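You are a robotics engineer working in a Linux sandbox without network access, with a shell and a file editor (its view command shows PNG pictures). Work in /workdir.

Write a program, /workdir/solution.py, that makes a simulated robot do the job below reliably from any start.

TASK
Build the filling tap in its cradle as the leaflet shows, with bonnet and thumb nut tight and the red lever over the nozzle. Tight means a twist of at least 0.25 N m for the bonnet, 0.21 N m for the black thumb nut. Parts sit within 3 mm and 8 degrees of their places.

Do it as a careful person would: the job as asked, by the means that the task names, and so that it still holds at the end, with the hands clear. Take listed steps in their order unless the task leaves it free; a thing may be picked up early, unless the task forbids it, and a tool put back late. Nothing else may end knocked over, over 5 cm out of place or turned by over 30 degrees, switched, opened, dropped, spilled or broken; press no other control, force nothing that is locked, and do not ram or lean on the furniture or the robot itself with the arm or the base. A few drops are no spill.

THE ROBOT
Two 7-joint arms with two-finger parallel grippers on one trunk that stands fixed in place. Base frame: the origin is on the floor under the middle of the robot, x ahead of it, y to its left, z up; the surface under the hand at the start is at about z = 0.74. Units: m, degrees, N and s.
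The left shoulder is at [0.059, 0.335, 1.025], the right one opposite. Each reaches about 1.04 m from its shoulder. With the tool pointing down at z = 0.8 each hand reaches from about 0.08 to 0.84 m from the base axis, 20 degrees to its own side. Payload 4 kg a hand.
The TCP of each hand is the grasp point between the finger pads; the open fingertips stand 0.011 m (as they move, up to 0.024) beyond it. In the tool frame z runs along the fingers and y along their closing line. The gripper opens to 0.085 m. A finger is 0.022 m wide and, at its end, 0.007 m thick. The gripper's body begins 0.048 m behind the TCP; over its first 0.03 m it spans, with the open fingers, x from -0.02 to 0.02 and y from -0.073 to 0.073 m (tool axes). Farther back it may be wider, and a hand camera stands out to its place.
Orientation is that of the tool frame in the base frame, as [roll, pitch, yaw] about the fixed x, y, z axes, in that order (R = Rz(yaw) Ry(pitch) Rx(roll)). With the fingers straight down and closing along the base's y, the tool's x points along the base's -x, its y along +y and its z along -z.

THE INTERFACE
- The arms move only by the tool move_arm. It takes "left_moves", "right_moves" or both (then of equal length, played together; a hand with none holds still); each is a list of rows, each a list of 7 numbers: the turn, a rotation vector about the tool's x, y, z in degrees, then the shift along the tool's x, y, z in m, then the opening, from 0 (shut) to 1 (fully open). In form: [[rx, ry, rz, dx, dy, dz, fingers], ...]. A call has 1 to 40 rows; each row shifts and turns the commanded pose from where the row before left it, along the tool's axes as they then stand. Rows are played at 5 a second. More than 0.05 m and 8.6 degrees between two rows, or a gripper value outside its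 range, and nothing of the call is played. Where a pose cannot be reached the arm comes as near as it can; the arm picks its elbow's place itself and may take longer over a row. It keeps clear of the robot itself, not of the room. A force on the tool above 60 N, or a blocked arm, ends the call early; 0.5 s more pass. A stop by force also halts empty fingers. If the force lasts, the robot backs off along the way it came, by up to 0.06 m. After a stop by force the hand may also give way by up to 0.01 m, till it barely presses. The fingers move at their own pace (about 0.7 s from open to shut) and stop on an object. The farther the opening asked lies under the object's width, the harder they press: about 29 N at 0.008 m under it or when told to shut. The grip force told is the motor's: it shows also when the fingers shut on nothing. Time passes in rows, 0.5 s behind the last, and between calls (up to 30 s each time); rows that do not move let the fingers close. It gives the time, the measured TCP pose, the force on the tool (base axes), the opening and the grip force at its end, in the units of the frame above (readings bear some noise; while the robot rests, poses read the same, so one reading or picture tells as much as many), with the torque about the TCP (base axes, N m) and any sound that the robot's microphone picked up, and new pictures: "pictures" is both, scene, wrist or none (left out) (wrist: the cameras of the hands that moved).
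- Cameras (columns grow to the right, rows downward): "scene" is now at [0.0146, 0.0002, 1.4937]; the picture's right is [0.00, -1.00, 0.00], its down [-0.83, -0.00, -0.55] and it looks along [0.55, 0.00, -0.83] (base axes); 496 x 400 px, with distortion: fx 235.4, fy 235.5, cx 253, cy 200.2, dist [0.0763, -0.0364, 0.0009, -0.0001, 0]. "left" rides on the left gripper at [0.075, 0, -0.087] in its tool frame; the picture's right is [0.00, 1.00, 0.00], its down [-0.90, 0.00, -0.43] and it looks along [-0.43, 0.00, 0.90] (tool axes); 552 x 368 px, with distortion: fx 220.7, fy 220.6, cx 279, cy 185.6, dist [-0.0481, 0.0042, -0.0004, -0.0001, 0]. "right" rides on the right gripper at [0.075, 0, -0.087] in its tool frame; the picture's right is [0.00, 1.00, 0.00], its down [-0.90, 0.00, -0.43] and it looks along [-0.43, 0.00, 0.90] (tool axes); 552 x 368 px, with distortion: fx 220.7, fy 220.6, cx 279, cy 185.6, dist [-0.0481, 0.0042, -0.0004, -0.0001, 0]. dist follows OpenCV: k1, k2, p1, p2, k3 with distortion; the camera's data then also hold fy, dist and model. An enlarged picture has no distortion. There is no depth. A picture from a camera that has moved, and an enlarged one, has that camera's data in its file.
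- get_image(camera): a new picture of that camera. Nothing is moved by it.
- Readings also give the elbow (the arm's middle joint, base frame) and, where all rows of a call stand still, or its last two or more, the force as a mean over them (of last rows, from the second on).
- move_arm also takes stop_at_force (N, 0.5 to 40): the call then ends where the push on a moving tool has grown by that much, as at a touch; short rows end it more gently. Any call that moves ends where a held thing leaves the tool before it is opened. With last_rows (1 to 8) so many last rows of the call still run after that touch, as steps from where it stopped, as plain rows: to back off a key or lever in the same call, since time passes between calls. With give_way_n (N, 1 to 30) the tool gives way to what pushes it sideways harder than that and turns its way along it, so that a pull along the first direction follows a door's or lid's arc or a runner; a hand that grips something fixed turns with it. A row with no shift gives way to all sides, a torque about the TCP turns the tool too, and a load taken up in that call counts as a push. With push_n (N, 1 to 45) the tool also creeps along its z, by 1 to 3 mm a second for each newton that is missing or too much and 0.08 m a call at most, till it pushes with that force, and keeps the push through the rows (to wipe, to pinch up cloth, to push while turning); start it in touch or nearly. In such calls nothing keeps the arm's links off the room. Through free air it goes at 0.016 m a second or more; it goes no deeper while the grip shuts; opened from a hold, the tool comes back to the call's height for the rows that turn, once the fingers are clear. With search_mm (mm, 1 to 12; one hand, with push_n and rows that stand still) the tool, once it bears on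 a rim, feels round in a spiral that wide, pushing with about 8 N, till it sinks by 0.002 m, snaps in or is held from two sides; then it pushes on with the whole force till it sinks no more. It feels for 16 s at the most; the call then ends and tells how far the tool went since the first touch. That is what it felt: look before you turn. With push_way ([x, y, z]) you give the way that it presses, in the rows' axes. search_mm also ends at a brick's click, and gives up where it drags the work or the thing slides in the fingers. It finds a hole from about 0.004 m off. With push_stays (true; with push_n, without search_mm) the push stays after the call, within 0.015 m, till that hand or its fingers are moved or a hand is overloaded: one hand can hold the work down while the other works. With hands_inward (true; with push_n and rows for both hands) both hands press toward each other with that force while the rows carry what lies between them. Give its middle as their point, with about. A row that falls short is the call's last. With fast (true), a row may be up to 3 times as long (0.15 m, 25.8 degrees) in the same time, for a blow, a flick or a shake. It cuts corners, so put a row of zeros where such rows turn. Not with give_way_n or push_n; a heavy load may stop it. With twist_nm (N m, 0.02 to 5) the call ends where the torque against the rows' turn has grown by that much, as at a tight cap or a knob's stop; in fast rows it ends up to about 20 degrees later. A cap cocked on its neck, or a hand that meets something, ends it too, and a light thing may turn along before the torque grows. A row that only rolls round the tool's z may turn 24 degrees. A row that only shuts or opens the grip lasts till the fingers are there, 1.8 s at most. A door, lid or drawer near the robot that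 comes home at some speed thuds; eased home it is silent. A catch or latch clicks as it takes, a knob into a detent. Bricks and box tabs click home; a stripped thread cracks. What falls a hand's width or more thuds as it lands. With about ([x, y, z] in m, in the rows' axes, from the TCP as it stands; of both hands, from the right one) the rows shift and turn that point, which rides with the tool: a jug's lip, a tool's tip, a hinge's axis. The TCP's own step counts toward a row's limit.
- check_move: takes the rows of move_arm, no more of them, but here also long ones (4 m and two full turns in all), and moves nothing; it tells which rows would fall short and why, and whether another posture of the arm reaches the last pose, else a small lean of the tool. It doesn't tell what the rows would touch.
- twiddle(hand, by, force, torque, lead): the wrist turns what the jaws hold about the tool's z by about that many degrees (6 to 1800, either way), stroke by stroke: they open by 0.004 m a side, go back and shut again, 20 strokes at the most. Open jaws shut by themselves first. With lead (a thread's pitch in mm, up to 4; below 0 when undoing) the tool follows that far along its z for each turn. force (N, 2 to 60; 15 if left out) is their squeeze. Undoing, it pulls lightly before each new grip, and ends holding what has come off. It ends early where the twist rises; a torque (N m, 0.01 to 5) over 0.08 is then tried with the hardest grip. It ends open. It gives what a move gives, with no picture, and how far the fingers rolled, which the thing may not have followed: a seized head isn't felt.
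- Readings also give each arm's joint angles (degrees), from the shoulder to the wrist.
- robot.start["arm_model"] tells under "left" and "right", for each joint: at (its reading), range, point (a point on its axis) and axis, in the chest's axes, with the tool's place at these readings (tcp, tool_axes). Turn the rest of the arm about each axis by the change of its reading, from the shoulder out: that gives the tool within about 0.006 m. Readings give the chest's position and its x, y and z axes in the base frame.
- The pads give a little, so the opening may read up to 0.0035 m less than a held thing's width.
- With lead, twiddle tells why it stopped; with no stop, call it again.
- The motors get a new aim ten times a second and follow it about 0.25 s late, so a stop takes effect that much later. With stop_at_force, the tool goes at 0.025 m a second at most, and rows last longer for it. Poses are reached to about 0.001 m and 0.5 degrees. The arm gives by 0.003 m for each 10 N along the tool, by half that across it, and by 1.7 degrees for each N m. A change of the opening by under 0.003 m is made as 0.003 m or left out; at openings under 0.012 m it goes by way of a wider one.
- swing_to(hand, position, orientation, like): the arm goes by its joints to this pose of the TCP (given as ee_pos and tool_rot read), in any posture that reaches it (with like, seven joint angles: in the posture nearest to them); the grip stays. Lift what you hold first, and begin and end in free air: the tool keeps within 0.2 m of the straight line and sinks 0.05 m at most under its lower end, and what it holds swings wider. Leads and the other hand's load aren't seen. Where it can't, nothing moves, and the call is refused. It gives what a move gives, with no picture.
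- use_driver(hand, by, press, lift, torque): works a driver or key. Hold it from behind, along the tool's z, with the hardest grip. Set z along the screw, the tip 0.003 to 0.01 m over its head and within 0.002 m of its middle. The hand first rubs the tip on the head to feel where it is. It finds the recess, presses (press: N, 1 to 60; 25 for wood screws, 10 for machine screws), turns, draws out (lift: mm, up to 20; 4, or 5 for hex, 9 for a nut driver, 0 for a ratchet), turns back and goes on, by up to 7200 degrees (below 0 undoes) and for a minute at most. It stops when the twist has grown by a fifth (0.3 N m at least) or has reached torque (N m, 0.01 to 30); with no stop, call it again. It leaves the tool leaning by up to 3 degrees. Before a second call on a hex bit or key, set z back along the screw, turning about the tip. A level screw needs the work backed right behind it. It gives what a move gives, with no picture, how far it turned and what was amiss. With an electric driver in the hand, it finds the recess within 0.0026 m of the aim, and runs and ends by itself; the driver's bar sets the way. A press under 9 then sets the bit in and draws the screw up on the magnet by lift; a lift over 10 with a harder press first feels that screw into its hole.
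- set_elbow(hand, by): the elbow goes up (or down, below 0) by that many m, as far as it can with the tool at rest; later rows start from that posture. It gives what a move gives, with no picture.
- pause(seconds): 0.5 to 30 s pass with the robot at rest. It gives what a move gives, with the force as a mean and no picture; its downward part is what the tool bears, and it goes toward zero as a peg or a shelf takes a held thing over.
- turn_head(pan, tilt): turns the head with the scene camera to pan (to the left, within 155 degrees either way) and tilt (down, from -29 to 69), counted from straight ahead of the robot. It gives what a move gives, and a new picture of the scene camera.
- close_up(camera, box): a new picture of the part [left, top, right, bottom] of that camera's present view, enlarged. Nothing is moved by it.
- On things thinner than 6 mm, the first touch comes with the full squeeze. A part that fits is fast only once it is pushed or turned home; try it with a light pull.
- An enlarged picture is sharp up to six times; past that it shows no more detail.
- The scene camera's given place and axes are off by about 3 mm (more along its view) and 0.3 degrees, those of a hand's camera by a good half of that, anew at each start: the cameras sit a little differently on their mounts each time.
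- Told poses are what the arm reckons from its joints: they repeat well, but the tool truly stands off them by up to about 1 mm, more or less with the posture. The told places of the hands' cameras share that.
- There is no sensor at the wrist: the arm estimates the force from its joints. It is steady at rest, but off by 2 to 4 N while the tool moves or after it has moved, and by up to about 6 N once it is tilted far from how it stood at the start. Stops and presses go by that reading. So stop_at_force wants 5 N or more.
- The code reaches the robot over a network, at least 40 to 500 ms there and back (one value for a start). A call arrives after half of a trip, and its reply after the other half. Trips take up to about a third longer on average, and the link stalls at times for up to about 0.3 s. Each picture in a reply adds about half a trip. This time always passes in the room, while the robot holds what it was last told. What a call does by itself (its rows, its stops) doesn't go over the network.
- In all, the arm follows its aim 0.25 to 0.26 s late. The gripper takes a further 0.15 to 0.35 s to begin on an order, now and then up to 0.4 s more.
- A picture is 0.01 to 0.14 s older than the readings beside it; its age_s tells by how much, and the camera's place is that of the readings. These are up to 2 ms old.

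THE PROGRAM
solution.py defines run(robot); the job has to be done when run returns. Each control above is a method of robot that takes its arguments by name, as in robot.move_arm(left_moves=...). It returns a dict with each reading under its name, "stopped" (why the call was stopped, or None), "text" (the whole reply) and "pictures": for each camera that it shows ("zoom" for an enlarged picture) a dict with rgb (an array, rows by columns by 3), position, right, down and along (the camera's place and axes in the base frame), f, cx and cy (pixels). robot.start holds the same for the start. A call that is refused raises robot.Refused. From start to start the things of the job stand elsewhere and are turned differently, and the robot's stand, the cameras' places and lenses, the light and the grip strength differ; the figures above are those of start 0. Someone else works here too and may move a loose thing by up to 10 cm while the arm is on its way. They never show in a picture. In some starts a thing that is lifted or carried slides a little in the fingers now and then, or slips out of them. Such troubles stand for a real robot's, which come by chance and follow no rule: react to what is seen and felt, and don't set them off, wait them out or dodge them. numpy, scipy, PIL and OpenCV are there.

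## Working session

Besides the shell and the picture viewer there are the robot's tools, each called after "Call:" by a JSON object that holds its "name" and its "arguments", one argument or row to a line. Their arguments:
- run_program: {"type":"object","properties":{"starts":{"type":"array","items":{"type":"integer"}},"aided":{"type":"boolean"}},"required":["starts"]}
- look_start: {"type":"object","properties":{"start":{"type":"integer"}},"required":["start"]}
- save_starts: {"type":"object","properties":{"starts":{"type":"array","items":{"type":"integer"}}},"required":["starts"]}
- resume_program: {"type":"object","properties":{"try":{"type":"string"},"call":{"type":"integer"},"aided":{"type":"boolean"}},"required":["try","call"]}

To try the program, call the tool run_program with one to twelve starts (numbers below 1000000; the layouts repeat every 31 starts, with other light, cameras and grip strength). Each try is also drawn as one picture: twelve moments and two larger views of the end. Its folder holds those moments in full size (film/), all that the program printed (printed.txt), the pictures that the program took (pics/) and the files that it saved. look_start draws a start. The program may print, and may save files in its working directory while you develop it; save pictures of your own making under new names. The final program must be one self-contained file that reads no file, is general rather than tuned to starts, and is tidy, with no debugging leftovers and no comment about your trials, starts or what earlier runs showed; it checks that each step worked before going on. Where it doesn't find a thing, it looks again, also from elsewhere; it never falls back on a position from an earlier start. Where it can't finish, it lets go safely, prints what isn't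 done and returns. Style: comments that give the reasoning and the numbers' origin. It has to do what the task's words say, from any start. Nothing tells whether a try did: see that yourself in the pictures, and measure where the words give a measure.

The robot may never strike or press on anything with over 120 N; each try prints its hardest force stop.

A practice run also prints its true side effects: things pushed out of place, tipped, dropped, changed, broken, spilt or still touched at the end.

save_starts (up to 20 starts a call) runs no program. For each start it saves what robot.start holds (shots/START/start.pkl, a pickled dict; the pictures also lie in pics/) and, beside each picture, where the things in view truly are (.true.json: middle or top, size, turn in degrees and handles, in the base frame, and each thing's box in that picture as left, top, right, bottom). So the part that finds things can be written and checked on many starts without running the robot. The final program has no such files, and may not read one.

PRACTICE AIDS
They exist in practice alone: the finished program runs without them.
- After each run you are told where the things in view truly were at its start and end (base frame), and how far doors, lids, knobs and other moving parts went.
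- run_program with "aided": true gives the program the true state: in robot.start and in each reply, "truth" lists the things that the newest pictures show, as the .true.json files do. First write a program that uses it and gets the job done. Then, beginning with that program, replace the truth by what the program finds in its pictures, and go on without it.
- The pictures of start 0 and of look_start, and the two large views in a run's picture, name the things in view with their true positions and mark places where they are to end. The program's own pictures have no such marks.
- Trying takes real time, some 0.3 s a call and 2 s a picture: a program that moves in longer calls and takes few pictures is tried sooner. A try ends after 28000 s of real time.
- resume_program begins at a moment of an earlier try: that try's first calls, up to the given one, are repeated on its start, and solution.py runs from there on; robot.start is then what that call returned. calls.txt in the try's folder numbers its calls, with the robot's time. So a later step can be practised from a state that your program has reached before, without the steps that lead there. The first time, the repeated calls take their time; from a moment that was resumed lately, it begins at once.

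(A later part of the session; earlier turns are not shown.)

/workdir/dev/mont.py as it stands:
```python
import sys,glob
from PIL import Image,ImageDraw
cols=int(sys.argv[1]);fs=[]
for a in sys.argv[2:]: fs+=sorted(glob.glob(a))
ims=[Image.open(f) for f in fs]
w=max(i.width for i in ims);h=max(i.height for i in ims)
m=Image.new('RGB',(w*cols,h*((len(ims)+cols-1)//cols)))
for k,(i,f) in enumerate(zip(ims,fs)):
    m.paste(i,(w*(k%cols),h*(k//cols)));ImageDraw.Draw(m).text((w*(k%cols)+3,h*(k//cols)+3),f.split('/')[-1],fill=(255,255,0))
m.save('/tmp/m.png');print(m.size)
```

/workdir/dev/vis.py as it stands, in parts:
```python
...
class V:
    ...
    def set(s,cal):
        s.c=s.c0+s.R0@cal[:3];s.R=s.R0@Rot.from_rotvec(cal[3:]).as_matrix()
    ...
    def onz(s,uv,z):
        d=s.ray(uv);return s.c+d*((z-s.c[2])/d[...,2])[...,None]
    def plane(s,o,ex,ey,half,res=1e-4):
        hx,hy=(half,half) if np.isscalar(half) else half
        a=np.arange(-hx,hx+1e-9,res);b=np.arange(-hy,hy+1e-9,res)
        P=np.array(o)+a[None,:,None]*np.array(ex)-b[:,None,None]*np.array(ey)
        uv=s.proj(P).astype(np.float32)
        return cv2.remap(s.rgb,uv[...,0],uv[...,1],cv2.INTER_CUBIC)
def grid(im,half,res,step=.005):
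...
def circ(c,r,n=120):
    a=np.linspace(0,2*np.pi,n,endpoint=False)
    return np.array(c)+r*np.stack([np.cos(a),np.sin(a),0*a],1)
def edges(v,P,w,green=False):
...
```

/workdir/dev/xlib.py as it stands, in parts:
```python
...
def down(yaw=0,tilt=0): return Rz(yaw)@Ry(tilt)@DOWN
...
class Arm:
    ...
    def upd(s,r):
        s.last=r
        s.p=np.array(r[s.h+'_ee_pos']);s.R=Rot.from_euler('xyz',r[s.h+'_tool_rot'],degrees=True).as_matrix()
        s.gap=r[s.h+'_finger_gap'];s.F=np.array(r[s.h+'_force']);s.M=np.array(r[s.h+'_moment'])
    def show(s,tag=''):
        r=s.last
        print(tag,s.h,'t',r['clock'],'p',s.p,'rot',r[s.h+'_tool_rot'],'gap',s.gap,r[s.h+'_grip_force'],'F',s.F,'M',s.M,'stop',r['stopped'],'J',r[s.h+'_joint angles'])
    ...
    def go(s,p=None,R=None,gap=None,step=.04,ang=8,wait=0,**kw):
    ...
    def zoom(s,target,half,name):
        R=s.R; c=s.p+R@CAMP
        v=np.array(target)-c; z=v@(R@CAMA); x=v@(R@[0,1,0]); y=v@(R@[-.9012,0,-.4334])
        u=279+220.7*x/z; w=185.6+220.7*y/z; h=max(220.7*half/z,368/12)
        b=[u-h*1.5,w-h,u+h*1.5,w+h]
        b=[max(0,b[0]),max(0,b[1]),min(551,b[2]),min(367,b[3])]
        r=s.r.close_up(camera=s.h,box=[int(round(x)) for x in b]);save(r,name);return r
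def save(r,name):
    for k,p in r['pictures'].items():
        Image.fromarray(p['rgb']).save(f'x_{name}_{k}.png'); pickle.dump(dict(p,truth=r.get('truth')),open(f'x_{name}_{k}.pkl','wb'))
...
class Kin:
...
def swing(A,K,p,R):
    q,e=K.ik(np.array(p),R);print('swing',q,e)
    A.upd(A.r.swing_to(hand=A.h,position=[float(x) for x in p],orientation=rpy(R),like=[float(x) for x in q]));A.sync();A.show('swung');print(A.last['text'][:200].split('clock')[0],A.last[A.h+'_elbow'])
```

View /tmp/m.png

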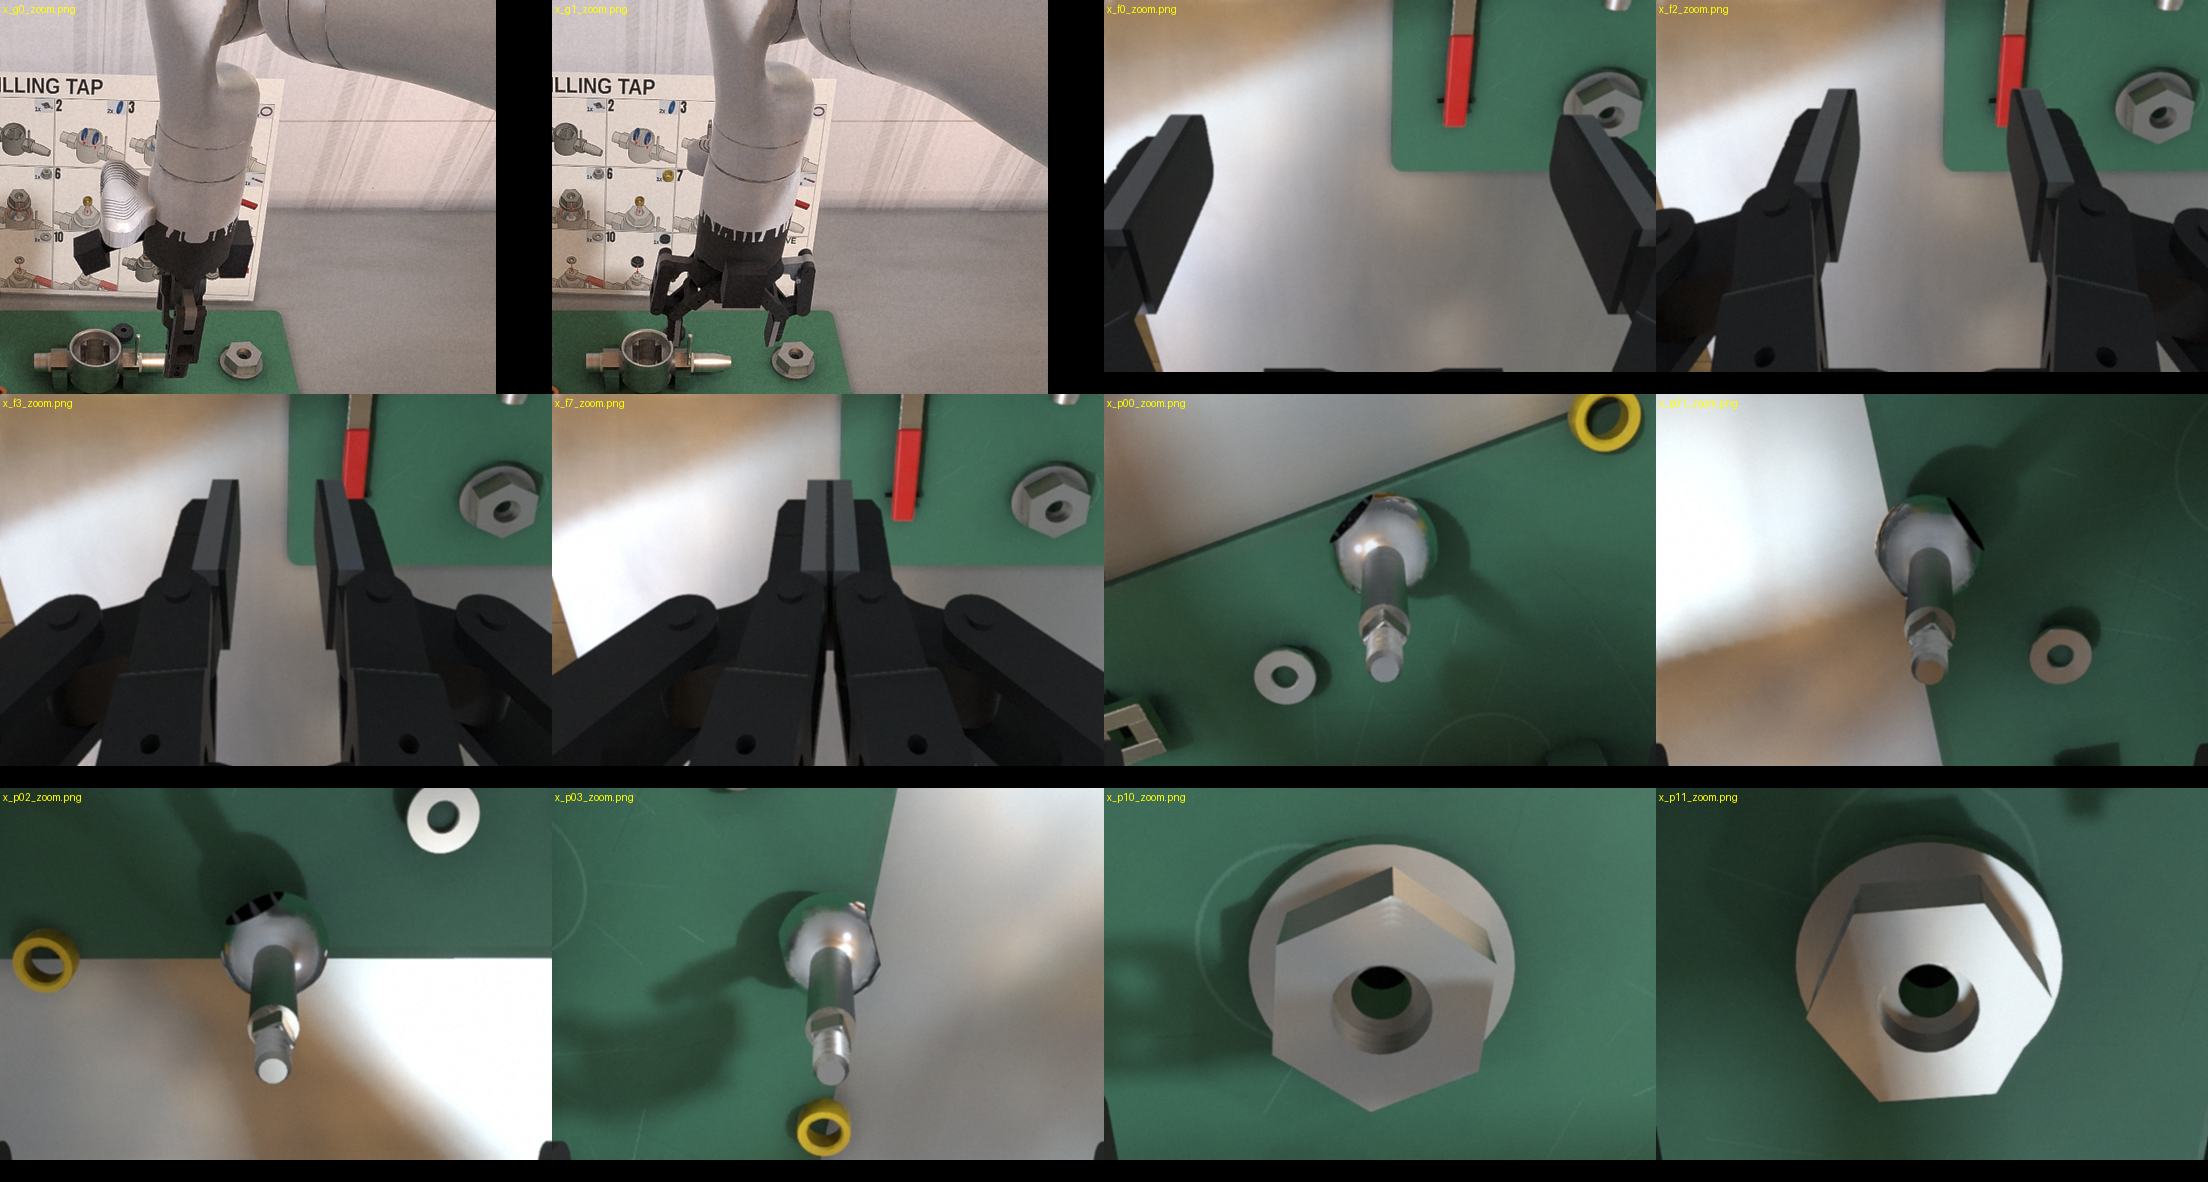

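```bash
cd /workdir/dev; cat >> vis.py <<'EOF'
def calib(vs,x0,fixz=None):
    x=np.r_[x0,.0346,np.zeros(6)]
    for w in (25,20,10,5,3,2):
        E=[]
        for v in vs: v.set(x[4:]);E.append(edges(v,circ(x[:3],x[3]),w,w>4))
        def res(x):
            o=[]
            for v,e in zip(vs,E):
                v.set(x[4:]);o.append((np.linalg.norm(v.onz(e,x[2])[:,:2]-x[:2],axis=1)-x[3])*1000)
            return np.concatenate(o+[x[4:7]*1000/2*.05,x[7:]/.003*.05,[(x[2]-x0[2])*1e6,(x[3]-.0346)*1e5]])
        r=least_squares(res,x,loss='cauchy',f_scale=.03*w,x_scale=.001);x=r.x
    print('cal',x*1000,np.median(abs(r.fun)))
    return x
def vert(v,c,half,res=1e-4):
    d=np.array(c)-v.c;d[2]=0;d/=np.linalg.norm(d)
    return v.plane(c,[d[1],-d[0],0],[0,0,1],half,res)
EOF
cat > m4.py <<'EOF'
from vis import *
D='../runs/006_start0/'
x=calib([V(f) for f in sorted(glob.glob(D+'x_c*.pkl'))],[.661,-.034,.81]);np.save('cal0.npy',x)
def row(k,c,z,half,js=range(4)):
    return [grid(V(D+f'x_p{k}{j}_zoom.pkl',x[4:]).plane([c[0],c[1],z],[0,-1,0],[1,0,0],half,half/250),half,half/250)[:500,:500] for j in js]
rows=[row(1,(.679,-.244),.775,.035,(0,2))+row(1,(.679,-.244),.756,.035,(0,2)),
row(3,(.561,-.075),.761,.015,(0,2))+row(4,(.623,.099),.757,.015,(0,2)),
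row(5,(.513,.053),.760,.015,(0,2))+row(6,(.567,.12),.764,.025,(0,2))]
Image.fromarray(np.vstack([np.hstack(r) for r in rows])).save('/tmp/m.png')
EOF
python3 m4.py
```

```text
cal [661.376  -34.7591 810.      34.6     -0.5228  -0.153   -2.5299  -2.8136   0.7866  -0.1293] 0.07580800580193892
```

View /tmp/m.png

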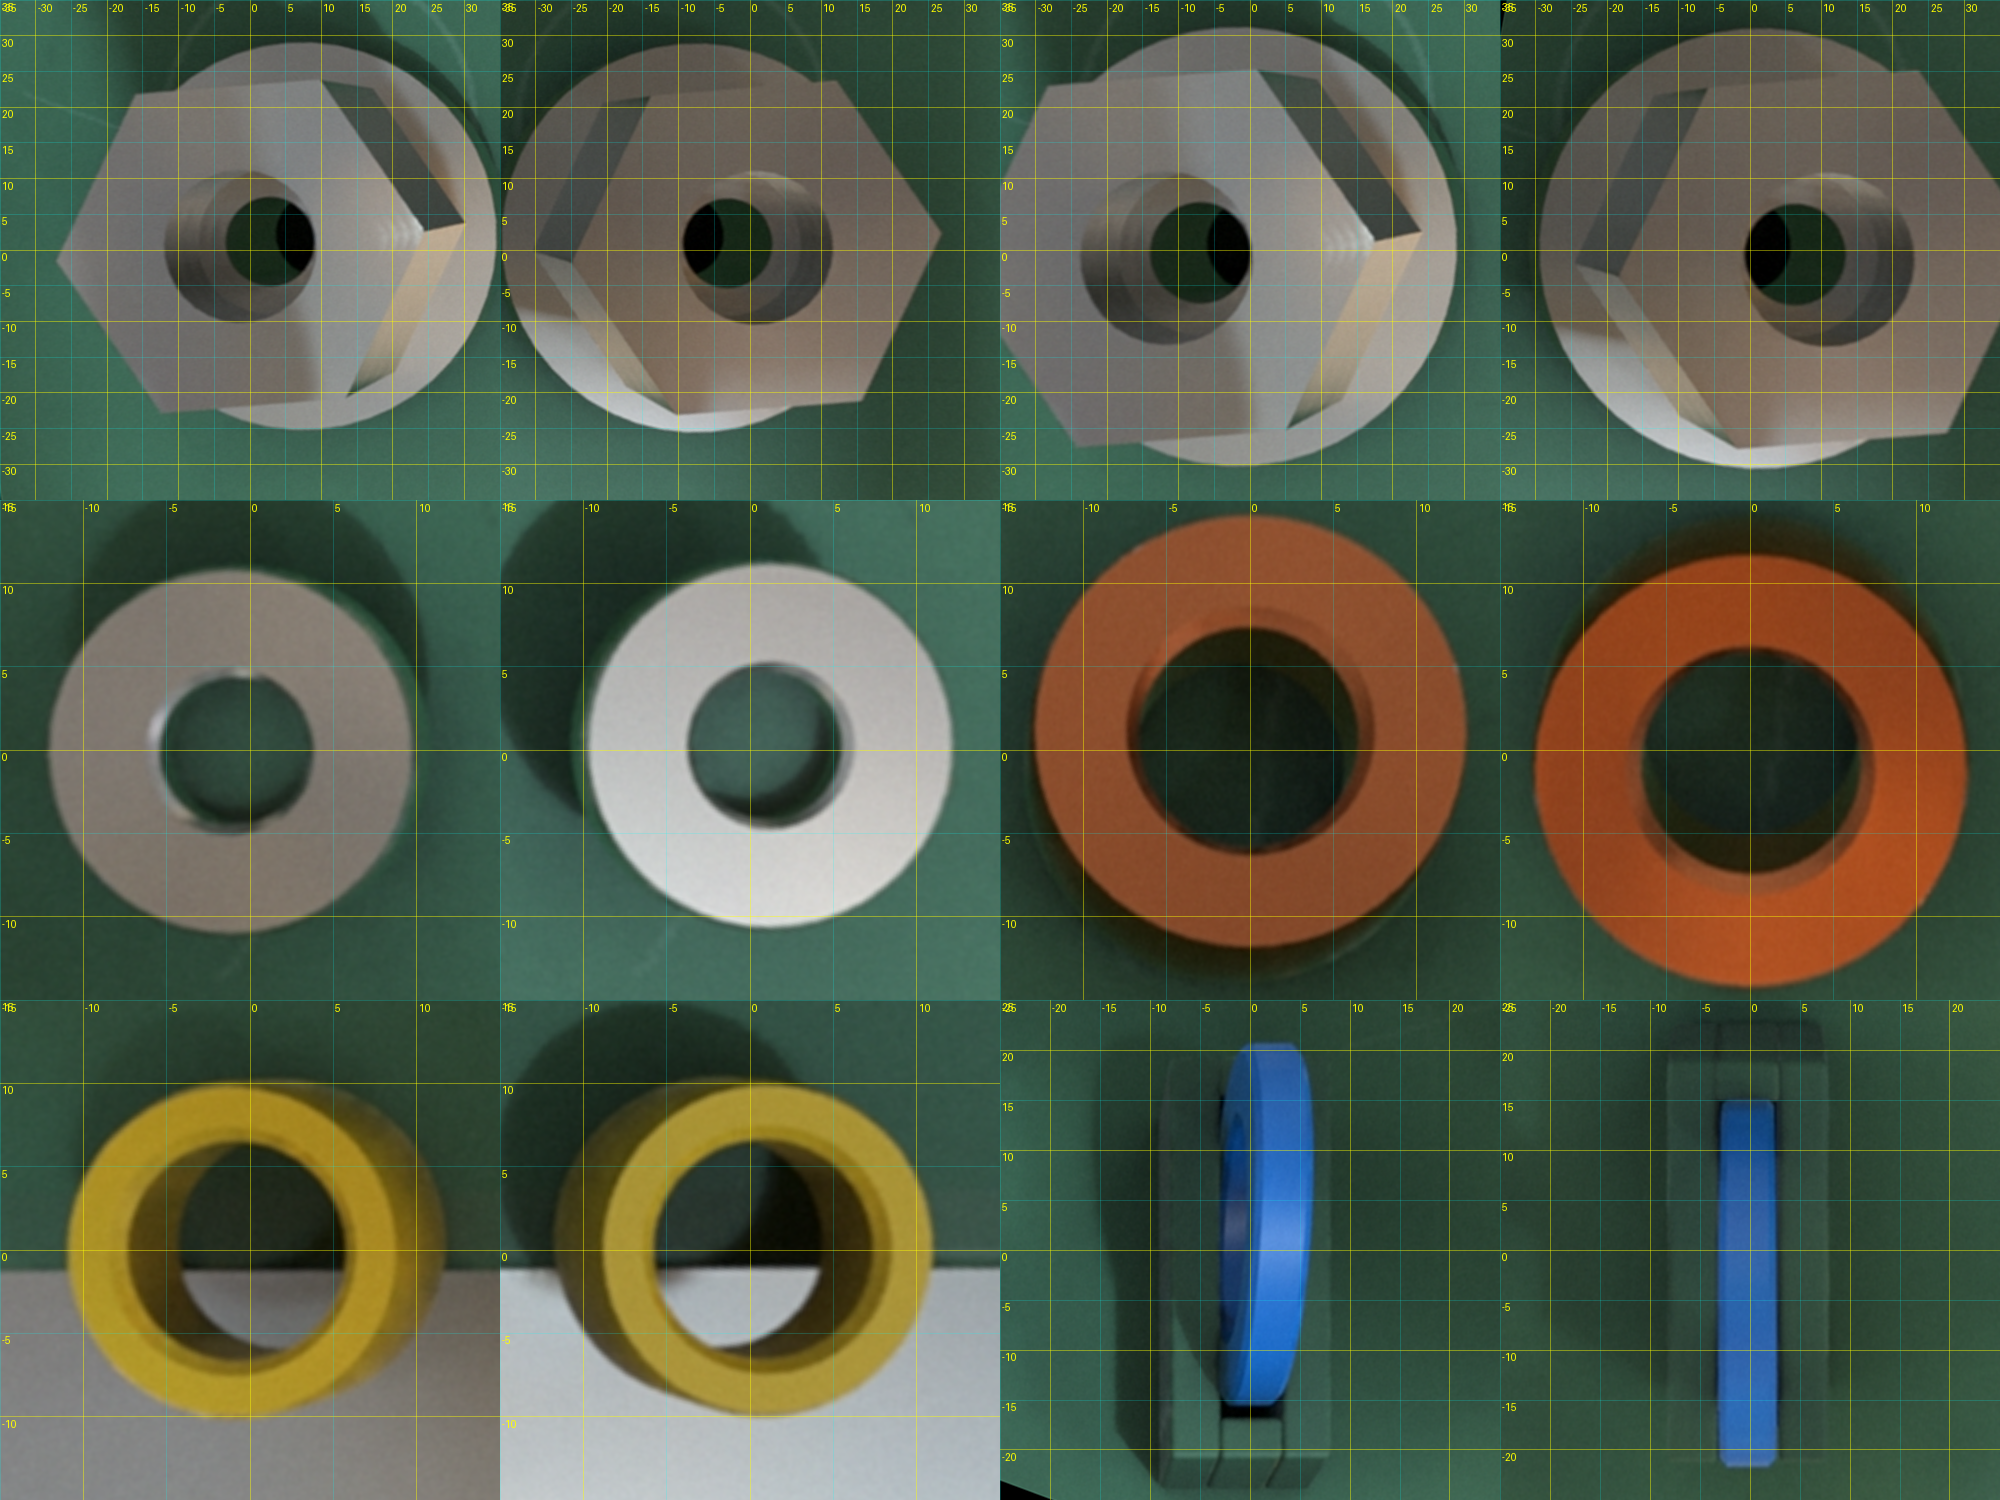

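```bash
cd /workdir/dev; cat >> vis.py <<'EOF'
def fitc(vs,c,r,ws=(12,6,3,2),green=False,fixr=False):
    x=np.r_[c,r]
    for w in ws:
        E=[edges(v,circ(x[:3],x[3]),w,green) for v in vs]
        f=lambda x:np.concatenate([(np.linalg.norm(v.onz(e,x[2])[:,:2]-x[:2],axis=1)-x[3])*1000 for v,e in zip(vs,E)]+[[(x[3]-r)*1e5*fixr]])
        o=least_squares(f,x,loss='cauchy',f_scale=.03*w,x_scale=.001);x=o.x
    print('circle',np.round(x*1000,2),round(np.median(abs(o.fun)),3));return x
EOF
cat > m5.py <<'EOF'
from vis import *
D='../runs/006_start0/'
x=calib([V(f) for f in sorted(glob.glob(D+'x_c*.pkl'))],[.661,-.034,.8076]);np.save('cal0.npy',x)
vv=lambda k:[V(D+f'x_p{k}{j}_zoom.pkl',x[4:]) for j in range(4)]
print('bonnet cb');b=fitc(vv(1),[.6794,-.2442,.775],.0105)
print('flange');fitc(vv(1),[b[0],b[1],.756],.030)
print('bonnet bore');fitc(vv(1),[b[0],b[1],.766],.0067)
print('washer');fitc(vv(3),[.561,-.075,.761],.011)
print('collar');fitc(vv(4),[.623,.099,.757],.013)
print('packing');fitc(vv(5),[.513,.053,.760],.010)
print('stemtop');t=fitc(vv(0),[.524,-.024,.851],.0032,(6,4,3,2))
ims=[grid(vert(v,[t[0],t[1],.80],(.025,.055)),(.025,.055),1e-4)[:1100,:500] for v in vv(0)]
lv=vv(2)
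l=[grid(lv[j].plane([.561,-.193,.765],[0,-1,0],[1,0,0],(.075,.015),.00015),(.075,.015),.00015)[:200,:1000] for j in range(4)]
Image.fromarray(np.vstack([np.hstack(ims),np.hstack(l[:2]),np.hstack(l[2:])])).save('/tmp/m.png')
EOF
python3 m5.py
```

```text
cal [661.3756 -34.7456 807.6     34.6     -0.4819  -1.1418  -0.3658  -2.589    0.6165  -0.191 ] 0.07506704300867112
bonnet cb
circle [ 679.59 -243.56  774.89   10.55] 0.075
flange
circle [ 679.59 -243.5   757.47   30.06] 0.11
bonnet bore
circle [ 679.54 -243.61  767.06    6.45] 0.074
washer
circle [561.38 -74.99 761.98  10.73] 0.091
collar
circle [622.97  99.12 756.96  12.76] 0.095
packing
circle [513.23  53.03 760.7    9.74] 0.059
stemtop
circle [524.33 -23.88 851.48   3.  ] 0.068
```

View /tmp/m.png

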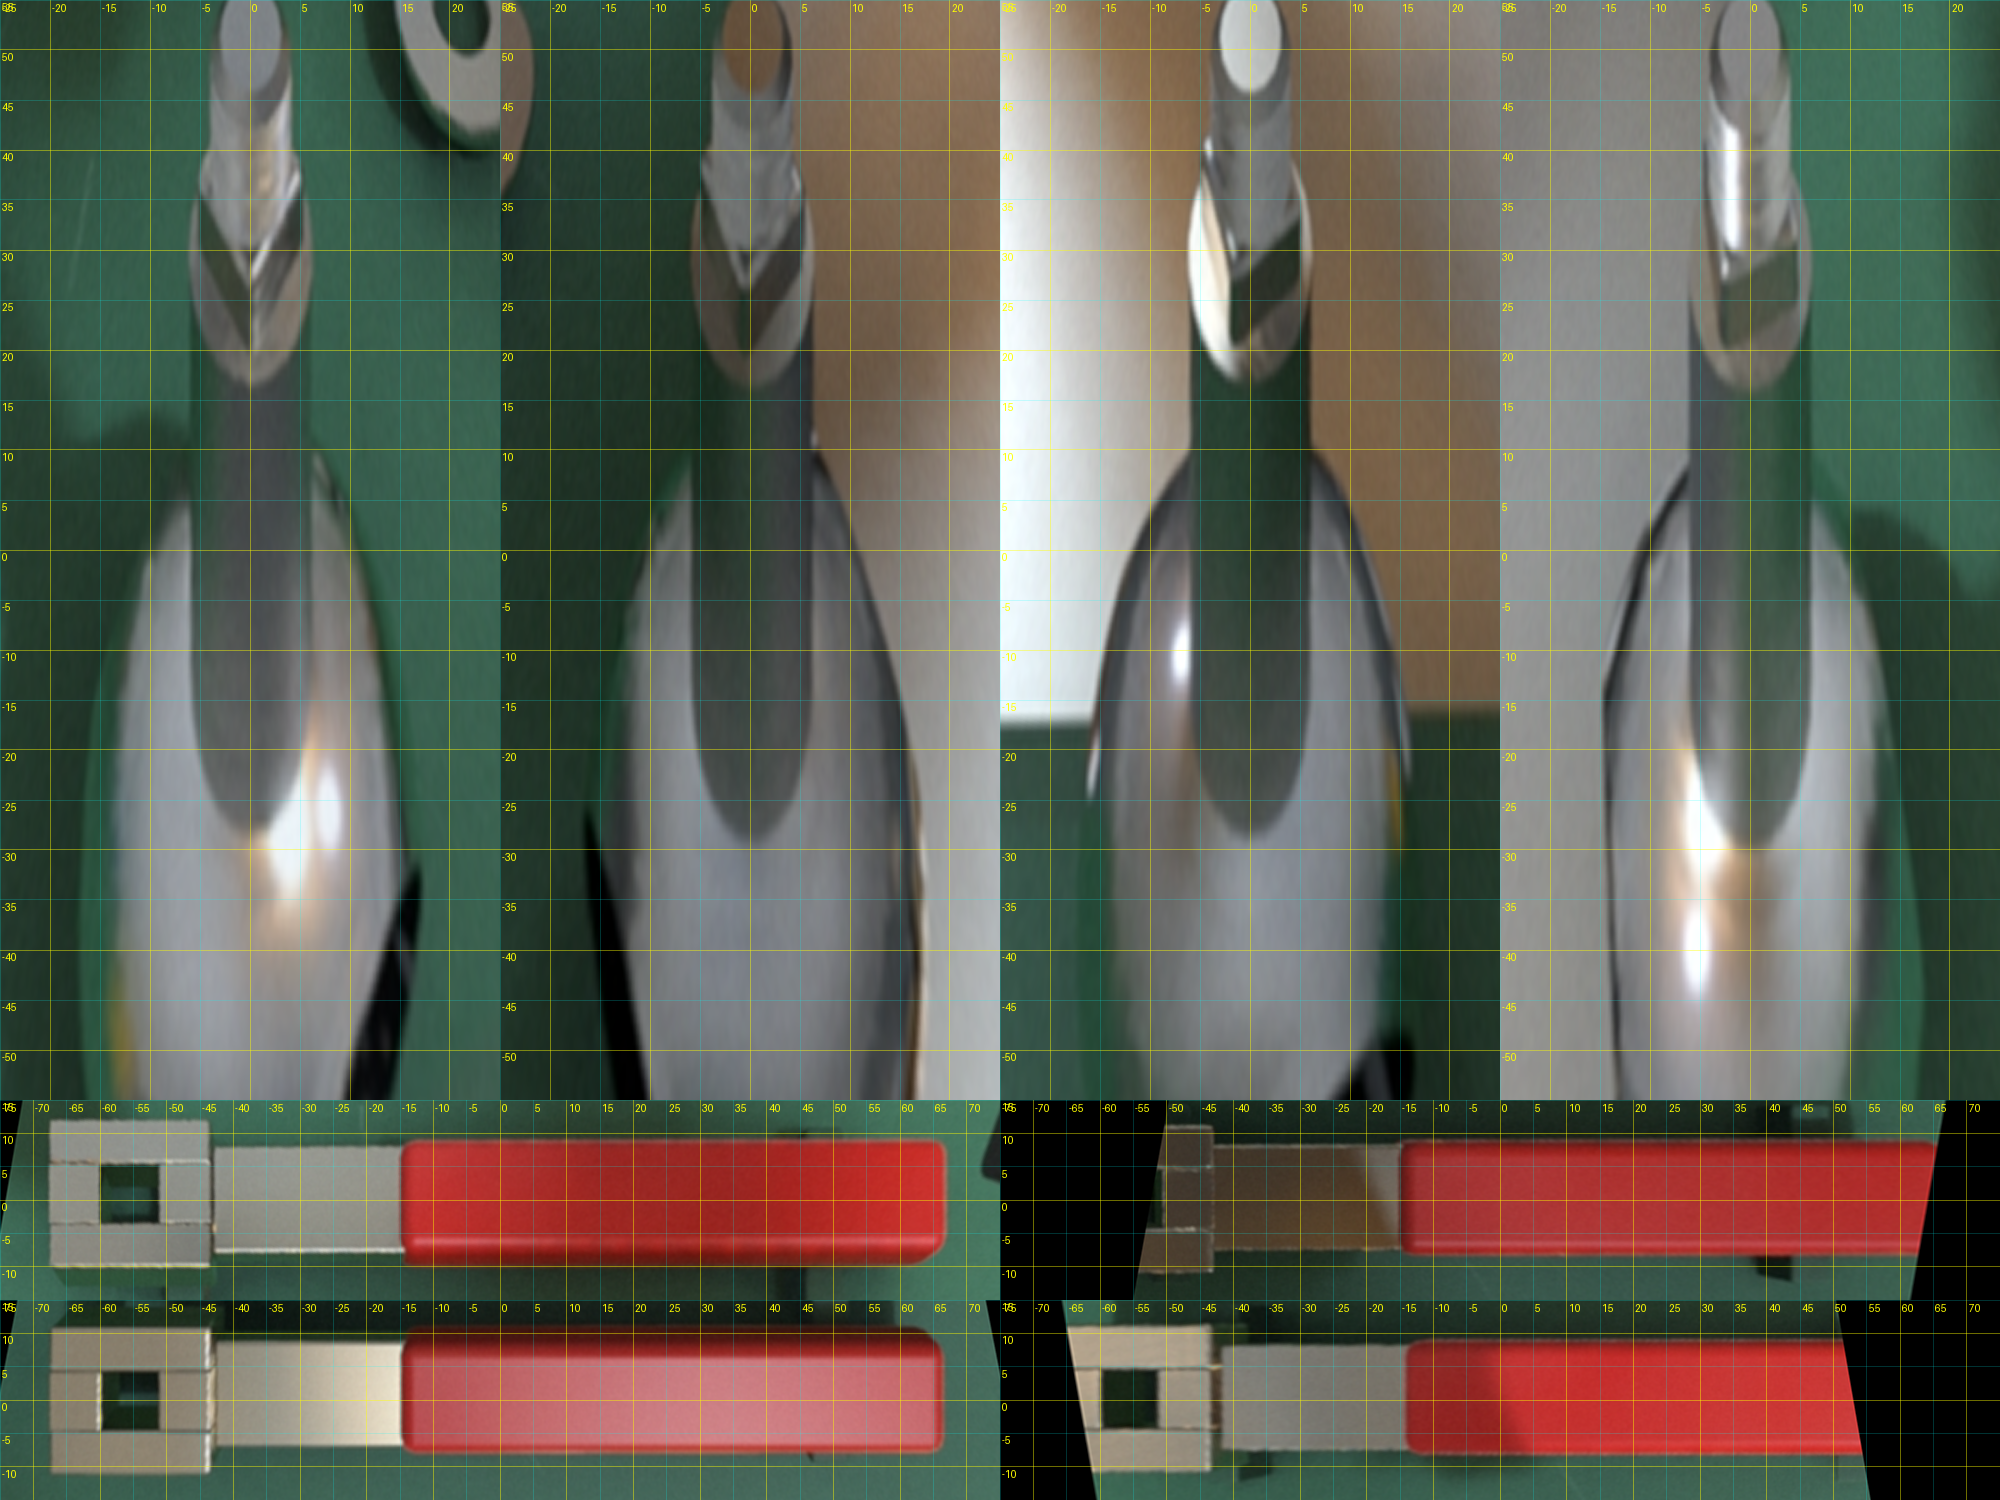

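```bash
cd /workdir/dev
cat > m6.py <<'EOF'
from vis import *
D='../runs/006_start0/'
x=np.load('cal0.npy');ims=[]
for k in (0,1,2,3,6,7):
    v=V(D+f'x_f{k}_zoom.pkl');
    Rt=v.R0@np.array([[0,1,0],[-.9012,0,-.4334],[-.4334,0,.9012]]);pt=v.c0-Rt@[.075,0,-.087];v.set(x[4:])
    ims.append(grid(v.plane(pt+Rt@[.011,0,0],Rt[:,1],Rt[:,2],(.06,.035),.00015),(.06,.035),.00015)[:466,:800])
print(pt,Rt)
Image.fromarray(np.vstack([np.hstack(ims[i:i+2]) for i in(0,2,4)])).save('/tmp/m.png')
EOF
python3 m6.py
```

```text
[ 0.5005 -0.1001  1.0008] [[-0.0039  1.      0.0047]
 [ 1.      0.0039 -0.0027]
 [-0.0027  0.0047 -1.    ]]
```

View /tmp/m.png

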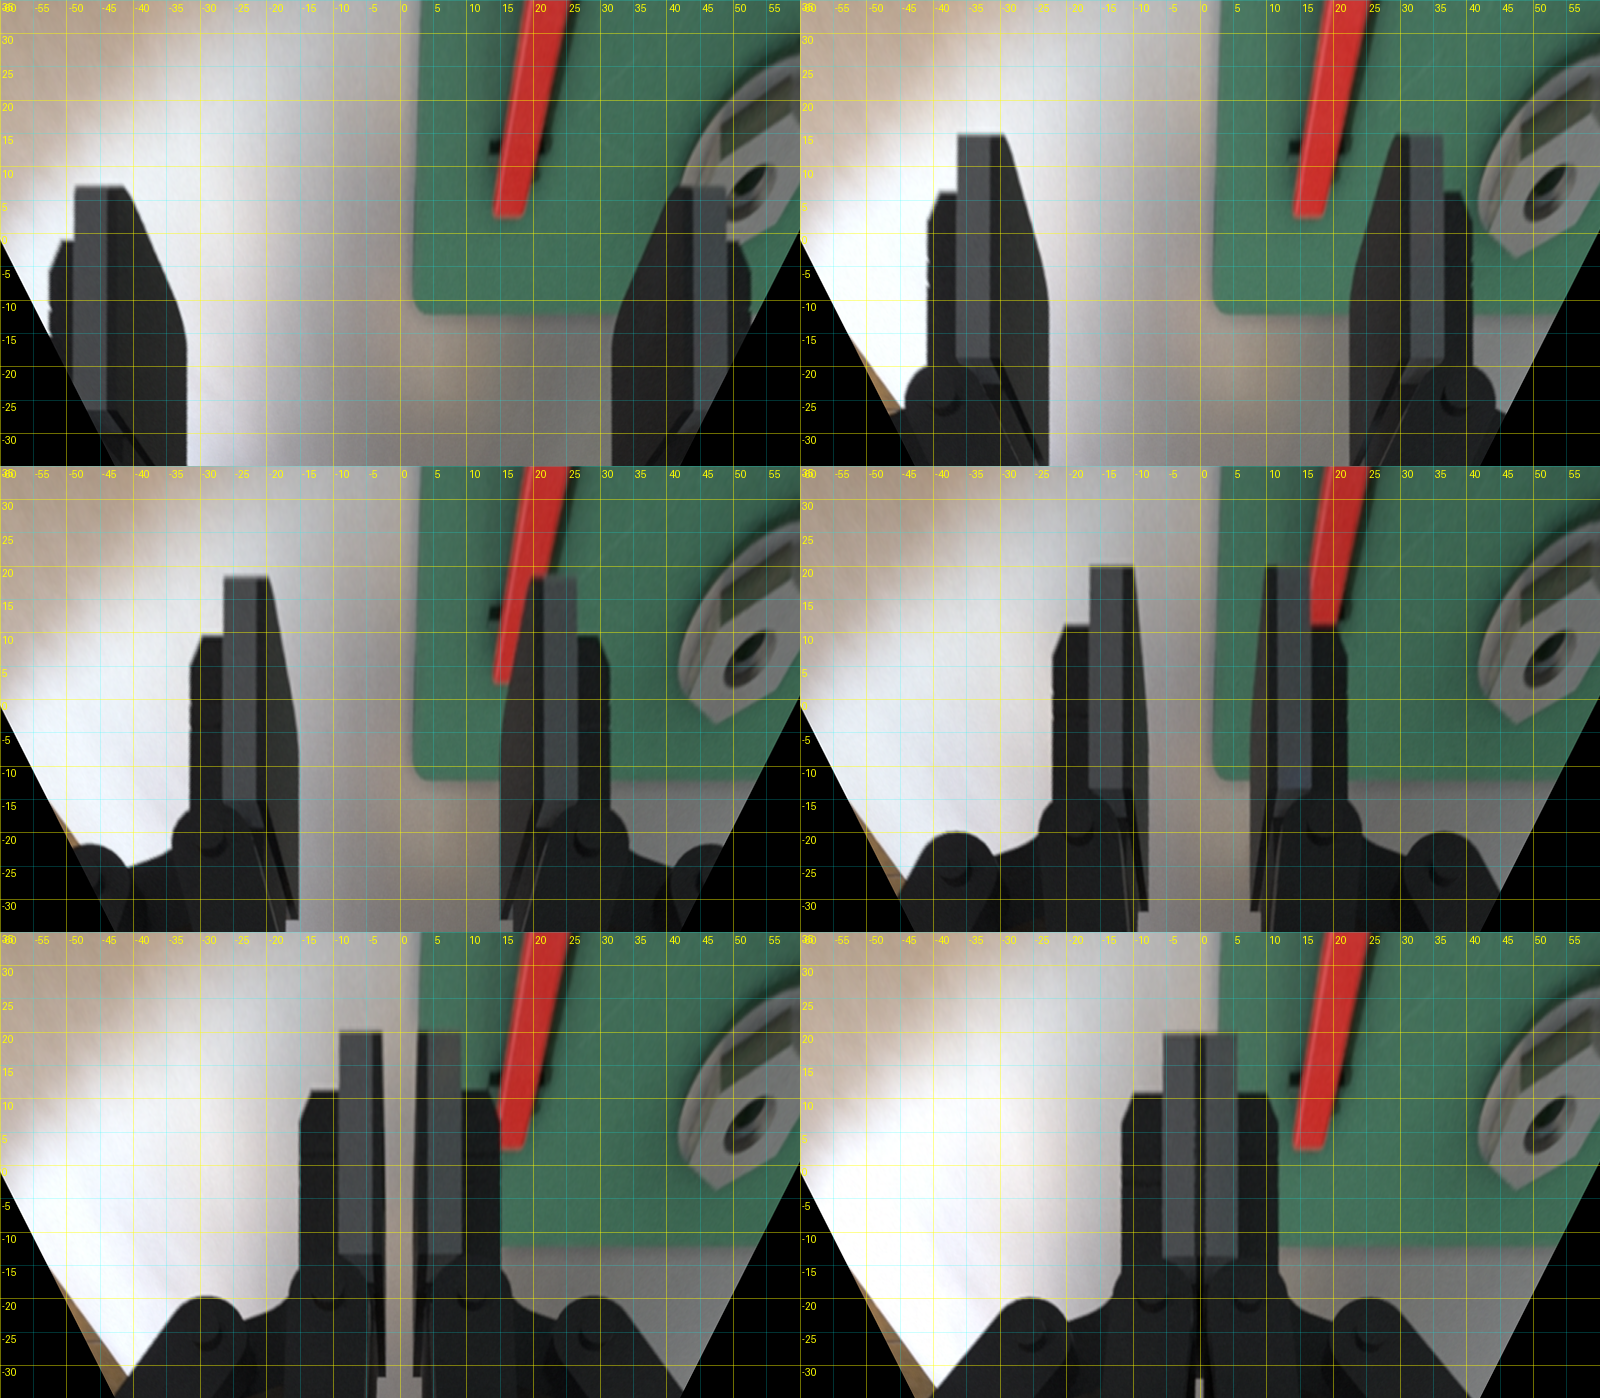

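```bash
cd /workdir; cat >> dev/xlib.py <<'EOF'
def fine(A,p,R,n=4,verbose=True,tol=.00015):
    p=np.array(p,float);A.go(p,R,step=.02,wait=1)
    for i in range(n):
        e=p-A.p;r=Rot.from_matrix(R@A.R.T).as_rotvec(degrees=True)
        if verbose: print('   err',e*1000,r)
        if np.linalg.norm(e)<tol and np.linalg.norm(r)<.15: break
        A.go(A.cp+e,Rot.from_rotvec(r,degrees=True).as_matrix()@A.cR,wait=1)
    return A
def txt(r): return r['text'].split('clock')[0]+' | '+r['text'].split('head pan')[-1][20:200]
def tr(r,*names):
    for t in r.get('truth',[]):
        if t['name'] in names: print('   T',t['name'],t['centre'],t.get('yaw'),t.get('tilt'),t.get('foot_top_z'))
EOF
cat > dev/e4.py <<'EOF'
def run(robot):
    L=Arm(robot,'left');A=Arm(robot,'right');s=robot.start
    KL=Kin(s,'left');KR=Kin(s,'right')
    swing(L,KL,[.36,.42,1.03],down(90))
    swing(A,KR,[.56,.06,.95],down(180))
    R=down(180)
    for g in (.06,.02):
        A.go([.575,.06,.80],R,gap=g,wait=3)
        fine(A,[.575,.06,.78],R)
        r=A.go([.575,.06,.755],R,step=.001,stop_at_force=6);A.show('touch');print(txt(r))
        A.upd(robot.pause(seconds=.5));A.show('pause')
        for k in range(3):
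            A.go(A.cp+[0,0,.0005],wait=2);A.show('up')
    A.go([.575,.06,.83],R,gap=.02)
    C=np.array([.6614,-.0347])
    for y,sx in ((.12,-1),(.175,1)):
        A.go([.567,y,.83],R,gap=.02)
        fine(A,[.567,y,.782-.007+.023],R)
        r=A.go(gap=0,wait=1,pictures='wrist');A.show('grip');tr(r,'seat ring')
        r=A.go([.567,y,.87],R,step=.02);A.show('lift')
        A.go([C[0],C[1]+sx*.0166,.87],R)
        fine(A,[C[0],C[1]+sx*.0166,.8074+.024+.022],R)
        r=A.zoom([C[0],C[1],.81],.04,f's{sx}a');tr(r,'seat ring')
        r=A.go([C[0],C[1]+sx*.0166,.8074+.0245],R,step=.002,stop_at_force=6);A.show('down');print(txt(r))
        r=A.zoom([C[0],C[1],.81],.04,f's{sx}b');tr(r,'seat ring')
        r=A.go(gap=.014,wait=2);A.show('open');print(txt(r))
        A.go([C[0],C[1],.87],R,gap=.014);A.go(gap=.085,wait=2)
        r=A.zoom([C[0],C[1],.80],.04,f's{sx}c');tr(r,'seat ring','valve casting')
        A.go([.6,.1,.87],R,gap=.02)
EOF
cat dev/xlib.py dev/e4.py > solution.py
```

```text
(no output)
```

Call:
{"name": "run_program", "arguments": {
  "starts": [0],
  "aided": true
}}

```text
start 0: the program ran to its end; ended at 105 s after 69 calls; force stops 0; side effects: none; picture: runs/007_start0/film.png
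truly, at the start (base frame, m): seat ring middle [0.567, 0.175, 0.766], turned -90.0 degrees; seat ring middle [0.567, 0.12, 0.766], turned -90.0 degrees; ball stem middle [0.524, -0.024, 0.8], turned -154.0 degrees; bonnet gasket middle [0.736, 0.155, 0.76], turned -90.0 degrees; stem packing middle [0.513, 0.053, 0.755], turned 12.0 degrees; gland collar middle [0.623, 0.099, 0.753], turned -84.0 degrees; lever washer middle [0.561, -0.075, 0.759], turned -90.0 degrees; red lever middle [0.561, -0.193, 0.762], turned -90.0 degrees; bonnet middle [0.679, -0.244, 0.762], turned -115.0 degrees; black thumb nut middle [0.736, -0.079, 0.756], turned 124.0 degrees; valve casting middle [0.661, -0.051, 0.796], turned -90.0 degrees; green work board middle [0.651, -0.05, 0.761], turned -90.0 degrees
truly, at the end (base frame, m): seat ring middle [0.661, -0.018, 0.777], turned -90.0 degrees; seat ring middle [0.662, -0.051, 0.777], turned -91.0 degrees; ball stem middle [0.524, -0.024, 0.8], turned -154.0 degrees; bonnet gasket middle [0.736, 0.155, 0.76], turned -90.0 degrees; stem packing middle [0.513, 0.053, 0.755], turned 12.0 degrees; gland collar middle [0.623, 0.099, 0.753], turned -84.0 degrees; lever washer middle [0.561, -0.075, 0.759], turned -90.0 degrees; red lever middle [0.561, -0.193, 0.762], turned -90.0 degrees; bonnet middle [0.679, -0.244, 0.762], turned -115.0 degrees; black thumb nut middle [0.736, -0.079, 0.756], turned 124.0 degrees; valve casting middle [0.661, -0.051, 0.796], turned -90.0 degrees; green work board middle [0.651, -0.05, 0.761], turned -90.0 degrees; tap leaflet middle [0.922, -0.078, 0.873], turned -93.0 degrees
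] [ 0.0997  0.3001 -0.0997]
   err [ 0.6 -0.2  0.2] [-0.3     0.0005  0.2   ]
   T seat ring [0.567, 0.175, 0.766] -90.0 3 [0.749, 0.783]
   T seat ring [0.661, -0.052, 0.821] -90.0 3 [0.805, 0.838]
down right t 67.5 p [ 0.6617 -0.0514  0.8322] rot [179.7, 0.1, -0.2] gap 0.0053 27.0 F [-1.   0.   0.7] M [-0.21 -0.09  0.06] stop None J [24.9, 59.9, 0.3, 47.6, 0.0, 72.7, -24.9]
 | 
   T seat ring [0.567, 0.175, 0.766] -90.0 3 [0.749, 0.783]
   T seat ring [0.661, -0.052, 0.801] -90.0 3 [0.784, 0.817]
open right t 69.7 p [ 0.6619 -0.0513  0.8321] rot [179.8, -0.3, 0.2] gap 0.0141 0.1 F [-0.2 -0.5 -0.5] M [-0.1   0.04 -0.01] stop None J [25.0, 59.6, 0.3, 48.2, 0.1, 72.1, -24.7]
 | 
   T seat ring [0.567, 0.175, 0.766] -90.0 3 [0.749, 0.783]
   T seat ring [0.662, -0.051, 0.777] -91.0 5 [0.759, 0.794]
   T valve casting [0.661, -0.051, 0.796] -90.0 0 [0.75, 0.843]
   err [0.3 0.4 0.5] [ 0.   0.3 -0. ]
   err [0.3 0.6 0.5] [ 0.1    -0.2    -0.0002]
   err [-0.4 -1.3 -1. ] [-0.  -0.1 -0. ]
   err [0.2 0.2 0. ] [-0.   0.4 -0. ]
grip right t 84.4 p [0.5669 0.1748 0.798 ] rot [180.0, 0.2, 0.0] gap 0.0053 27.5 F [-1.3  1.1  1.3] M [-0.21 -0.07 -0.01] stop None J [44.9, 73.6, 1.3, 23.0, -1.3, 83.5, -44.4]
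   T seat ring [0.567, 0.174, 0.766] -90.0 4 [0.749, 0.783]
   T seat ring [0.662, -0.051, 0.777] -91.0 5 [0.759, 0.794]
lift right t 86.0 p [0.5665 0.1751 0.8694] rot [179.9, 0.2, 0.0] gap 0.0053 27.7 F [-1.9  0.4  0. ] M [-0.2  -0.28  0.04] stop None J [44.9, 73.8, 1.5, 9.5, -1.5, 97.0, -44.6]
   err [ 0.1  0.3 -0.9] [0.1    0.3    0.0003]
   err [ 0.2  0.1 -0.1] [ 0.1    -0.2    -0.0002]
   err [ 0.6  0.1 -0.1] [0.1    0.3    0.0003]
   err [-0.7 -0.1  0.1] [-0.3998 -0.2003 -0.0993]
   T seat ring [0.661, -0.018, 0.821] -90.0 4 [0.804, 0.838]
   T seat ring [0.662, -0.051, 0.777] -91.0 5 [0.759, 0.794]
down right t 96.9 p [ 0.6614 -0.0178  0.8313] rot [179.9, -0.2, 0.1] gap 0.0053 27.8 F [-0.9  0.4  1.1] M [-0.15 -0.05  0.07] stop None J [27.7, 62.3, 0.7, 42.4, -0.4, 75.2, -27.1]
 | 
   T seat ring [0.661, -0.018, 0.8] -90.0 3 [0.783, 0.817]
   T seat ring [0.662, -0.051, 0.777] -91.0 5 [0.759, 0.794]
open right t 98.8 p [ 0.6615 -0.0175  0.8322] rot [179.9, -0.3, 0.1] gap 0.0141 0.1 F [-0.9  0.2  1.1] M [-0.13 -0.06  0.06] stop None J [27.7, 62.2, 0.7, 42.4, -0.4, 75.2, -27.1]
 | 
   T seat ring [0.661, -0.018, 0.777] -90.0 3 [0.76, 0.794]
   T seat ring [0.662, -0.051, 0.777] -91.0 5 [0.759, 0.794]
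   T valve casting [0.661, -0.051, 0.796] -90.0 0 [0.75, 0.843]
```

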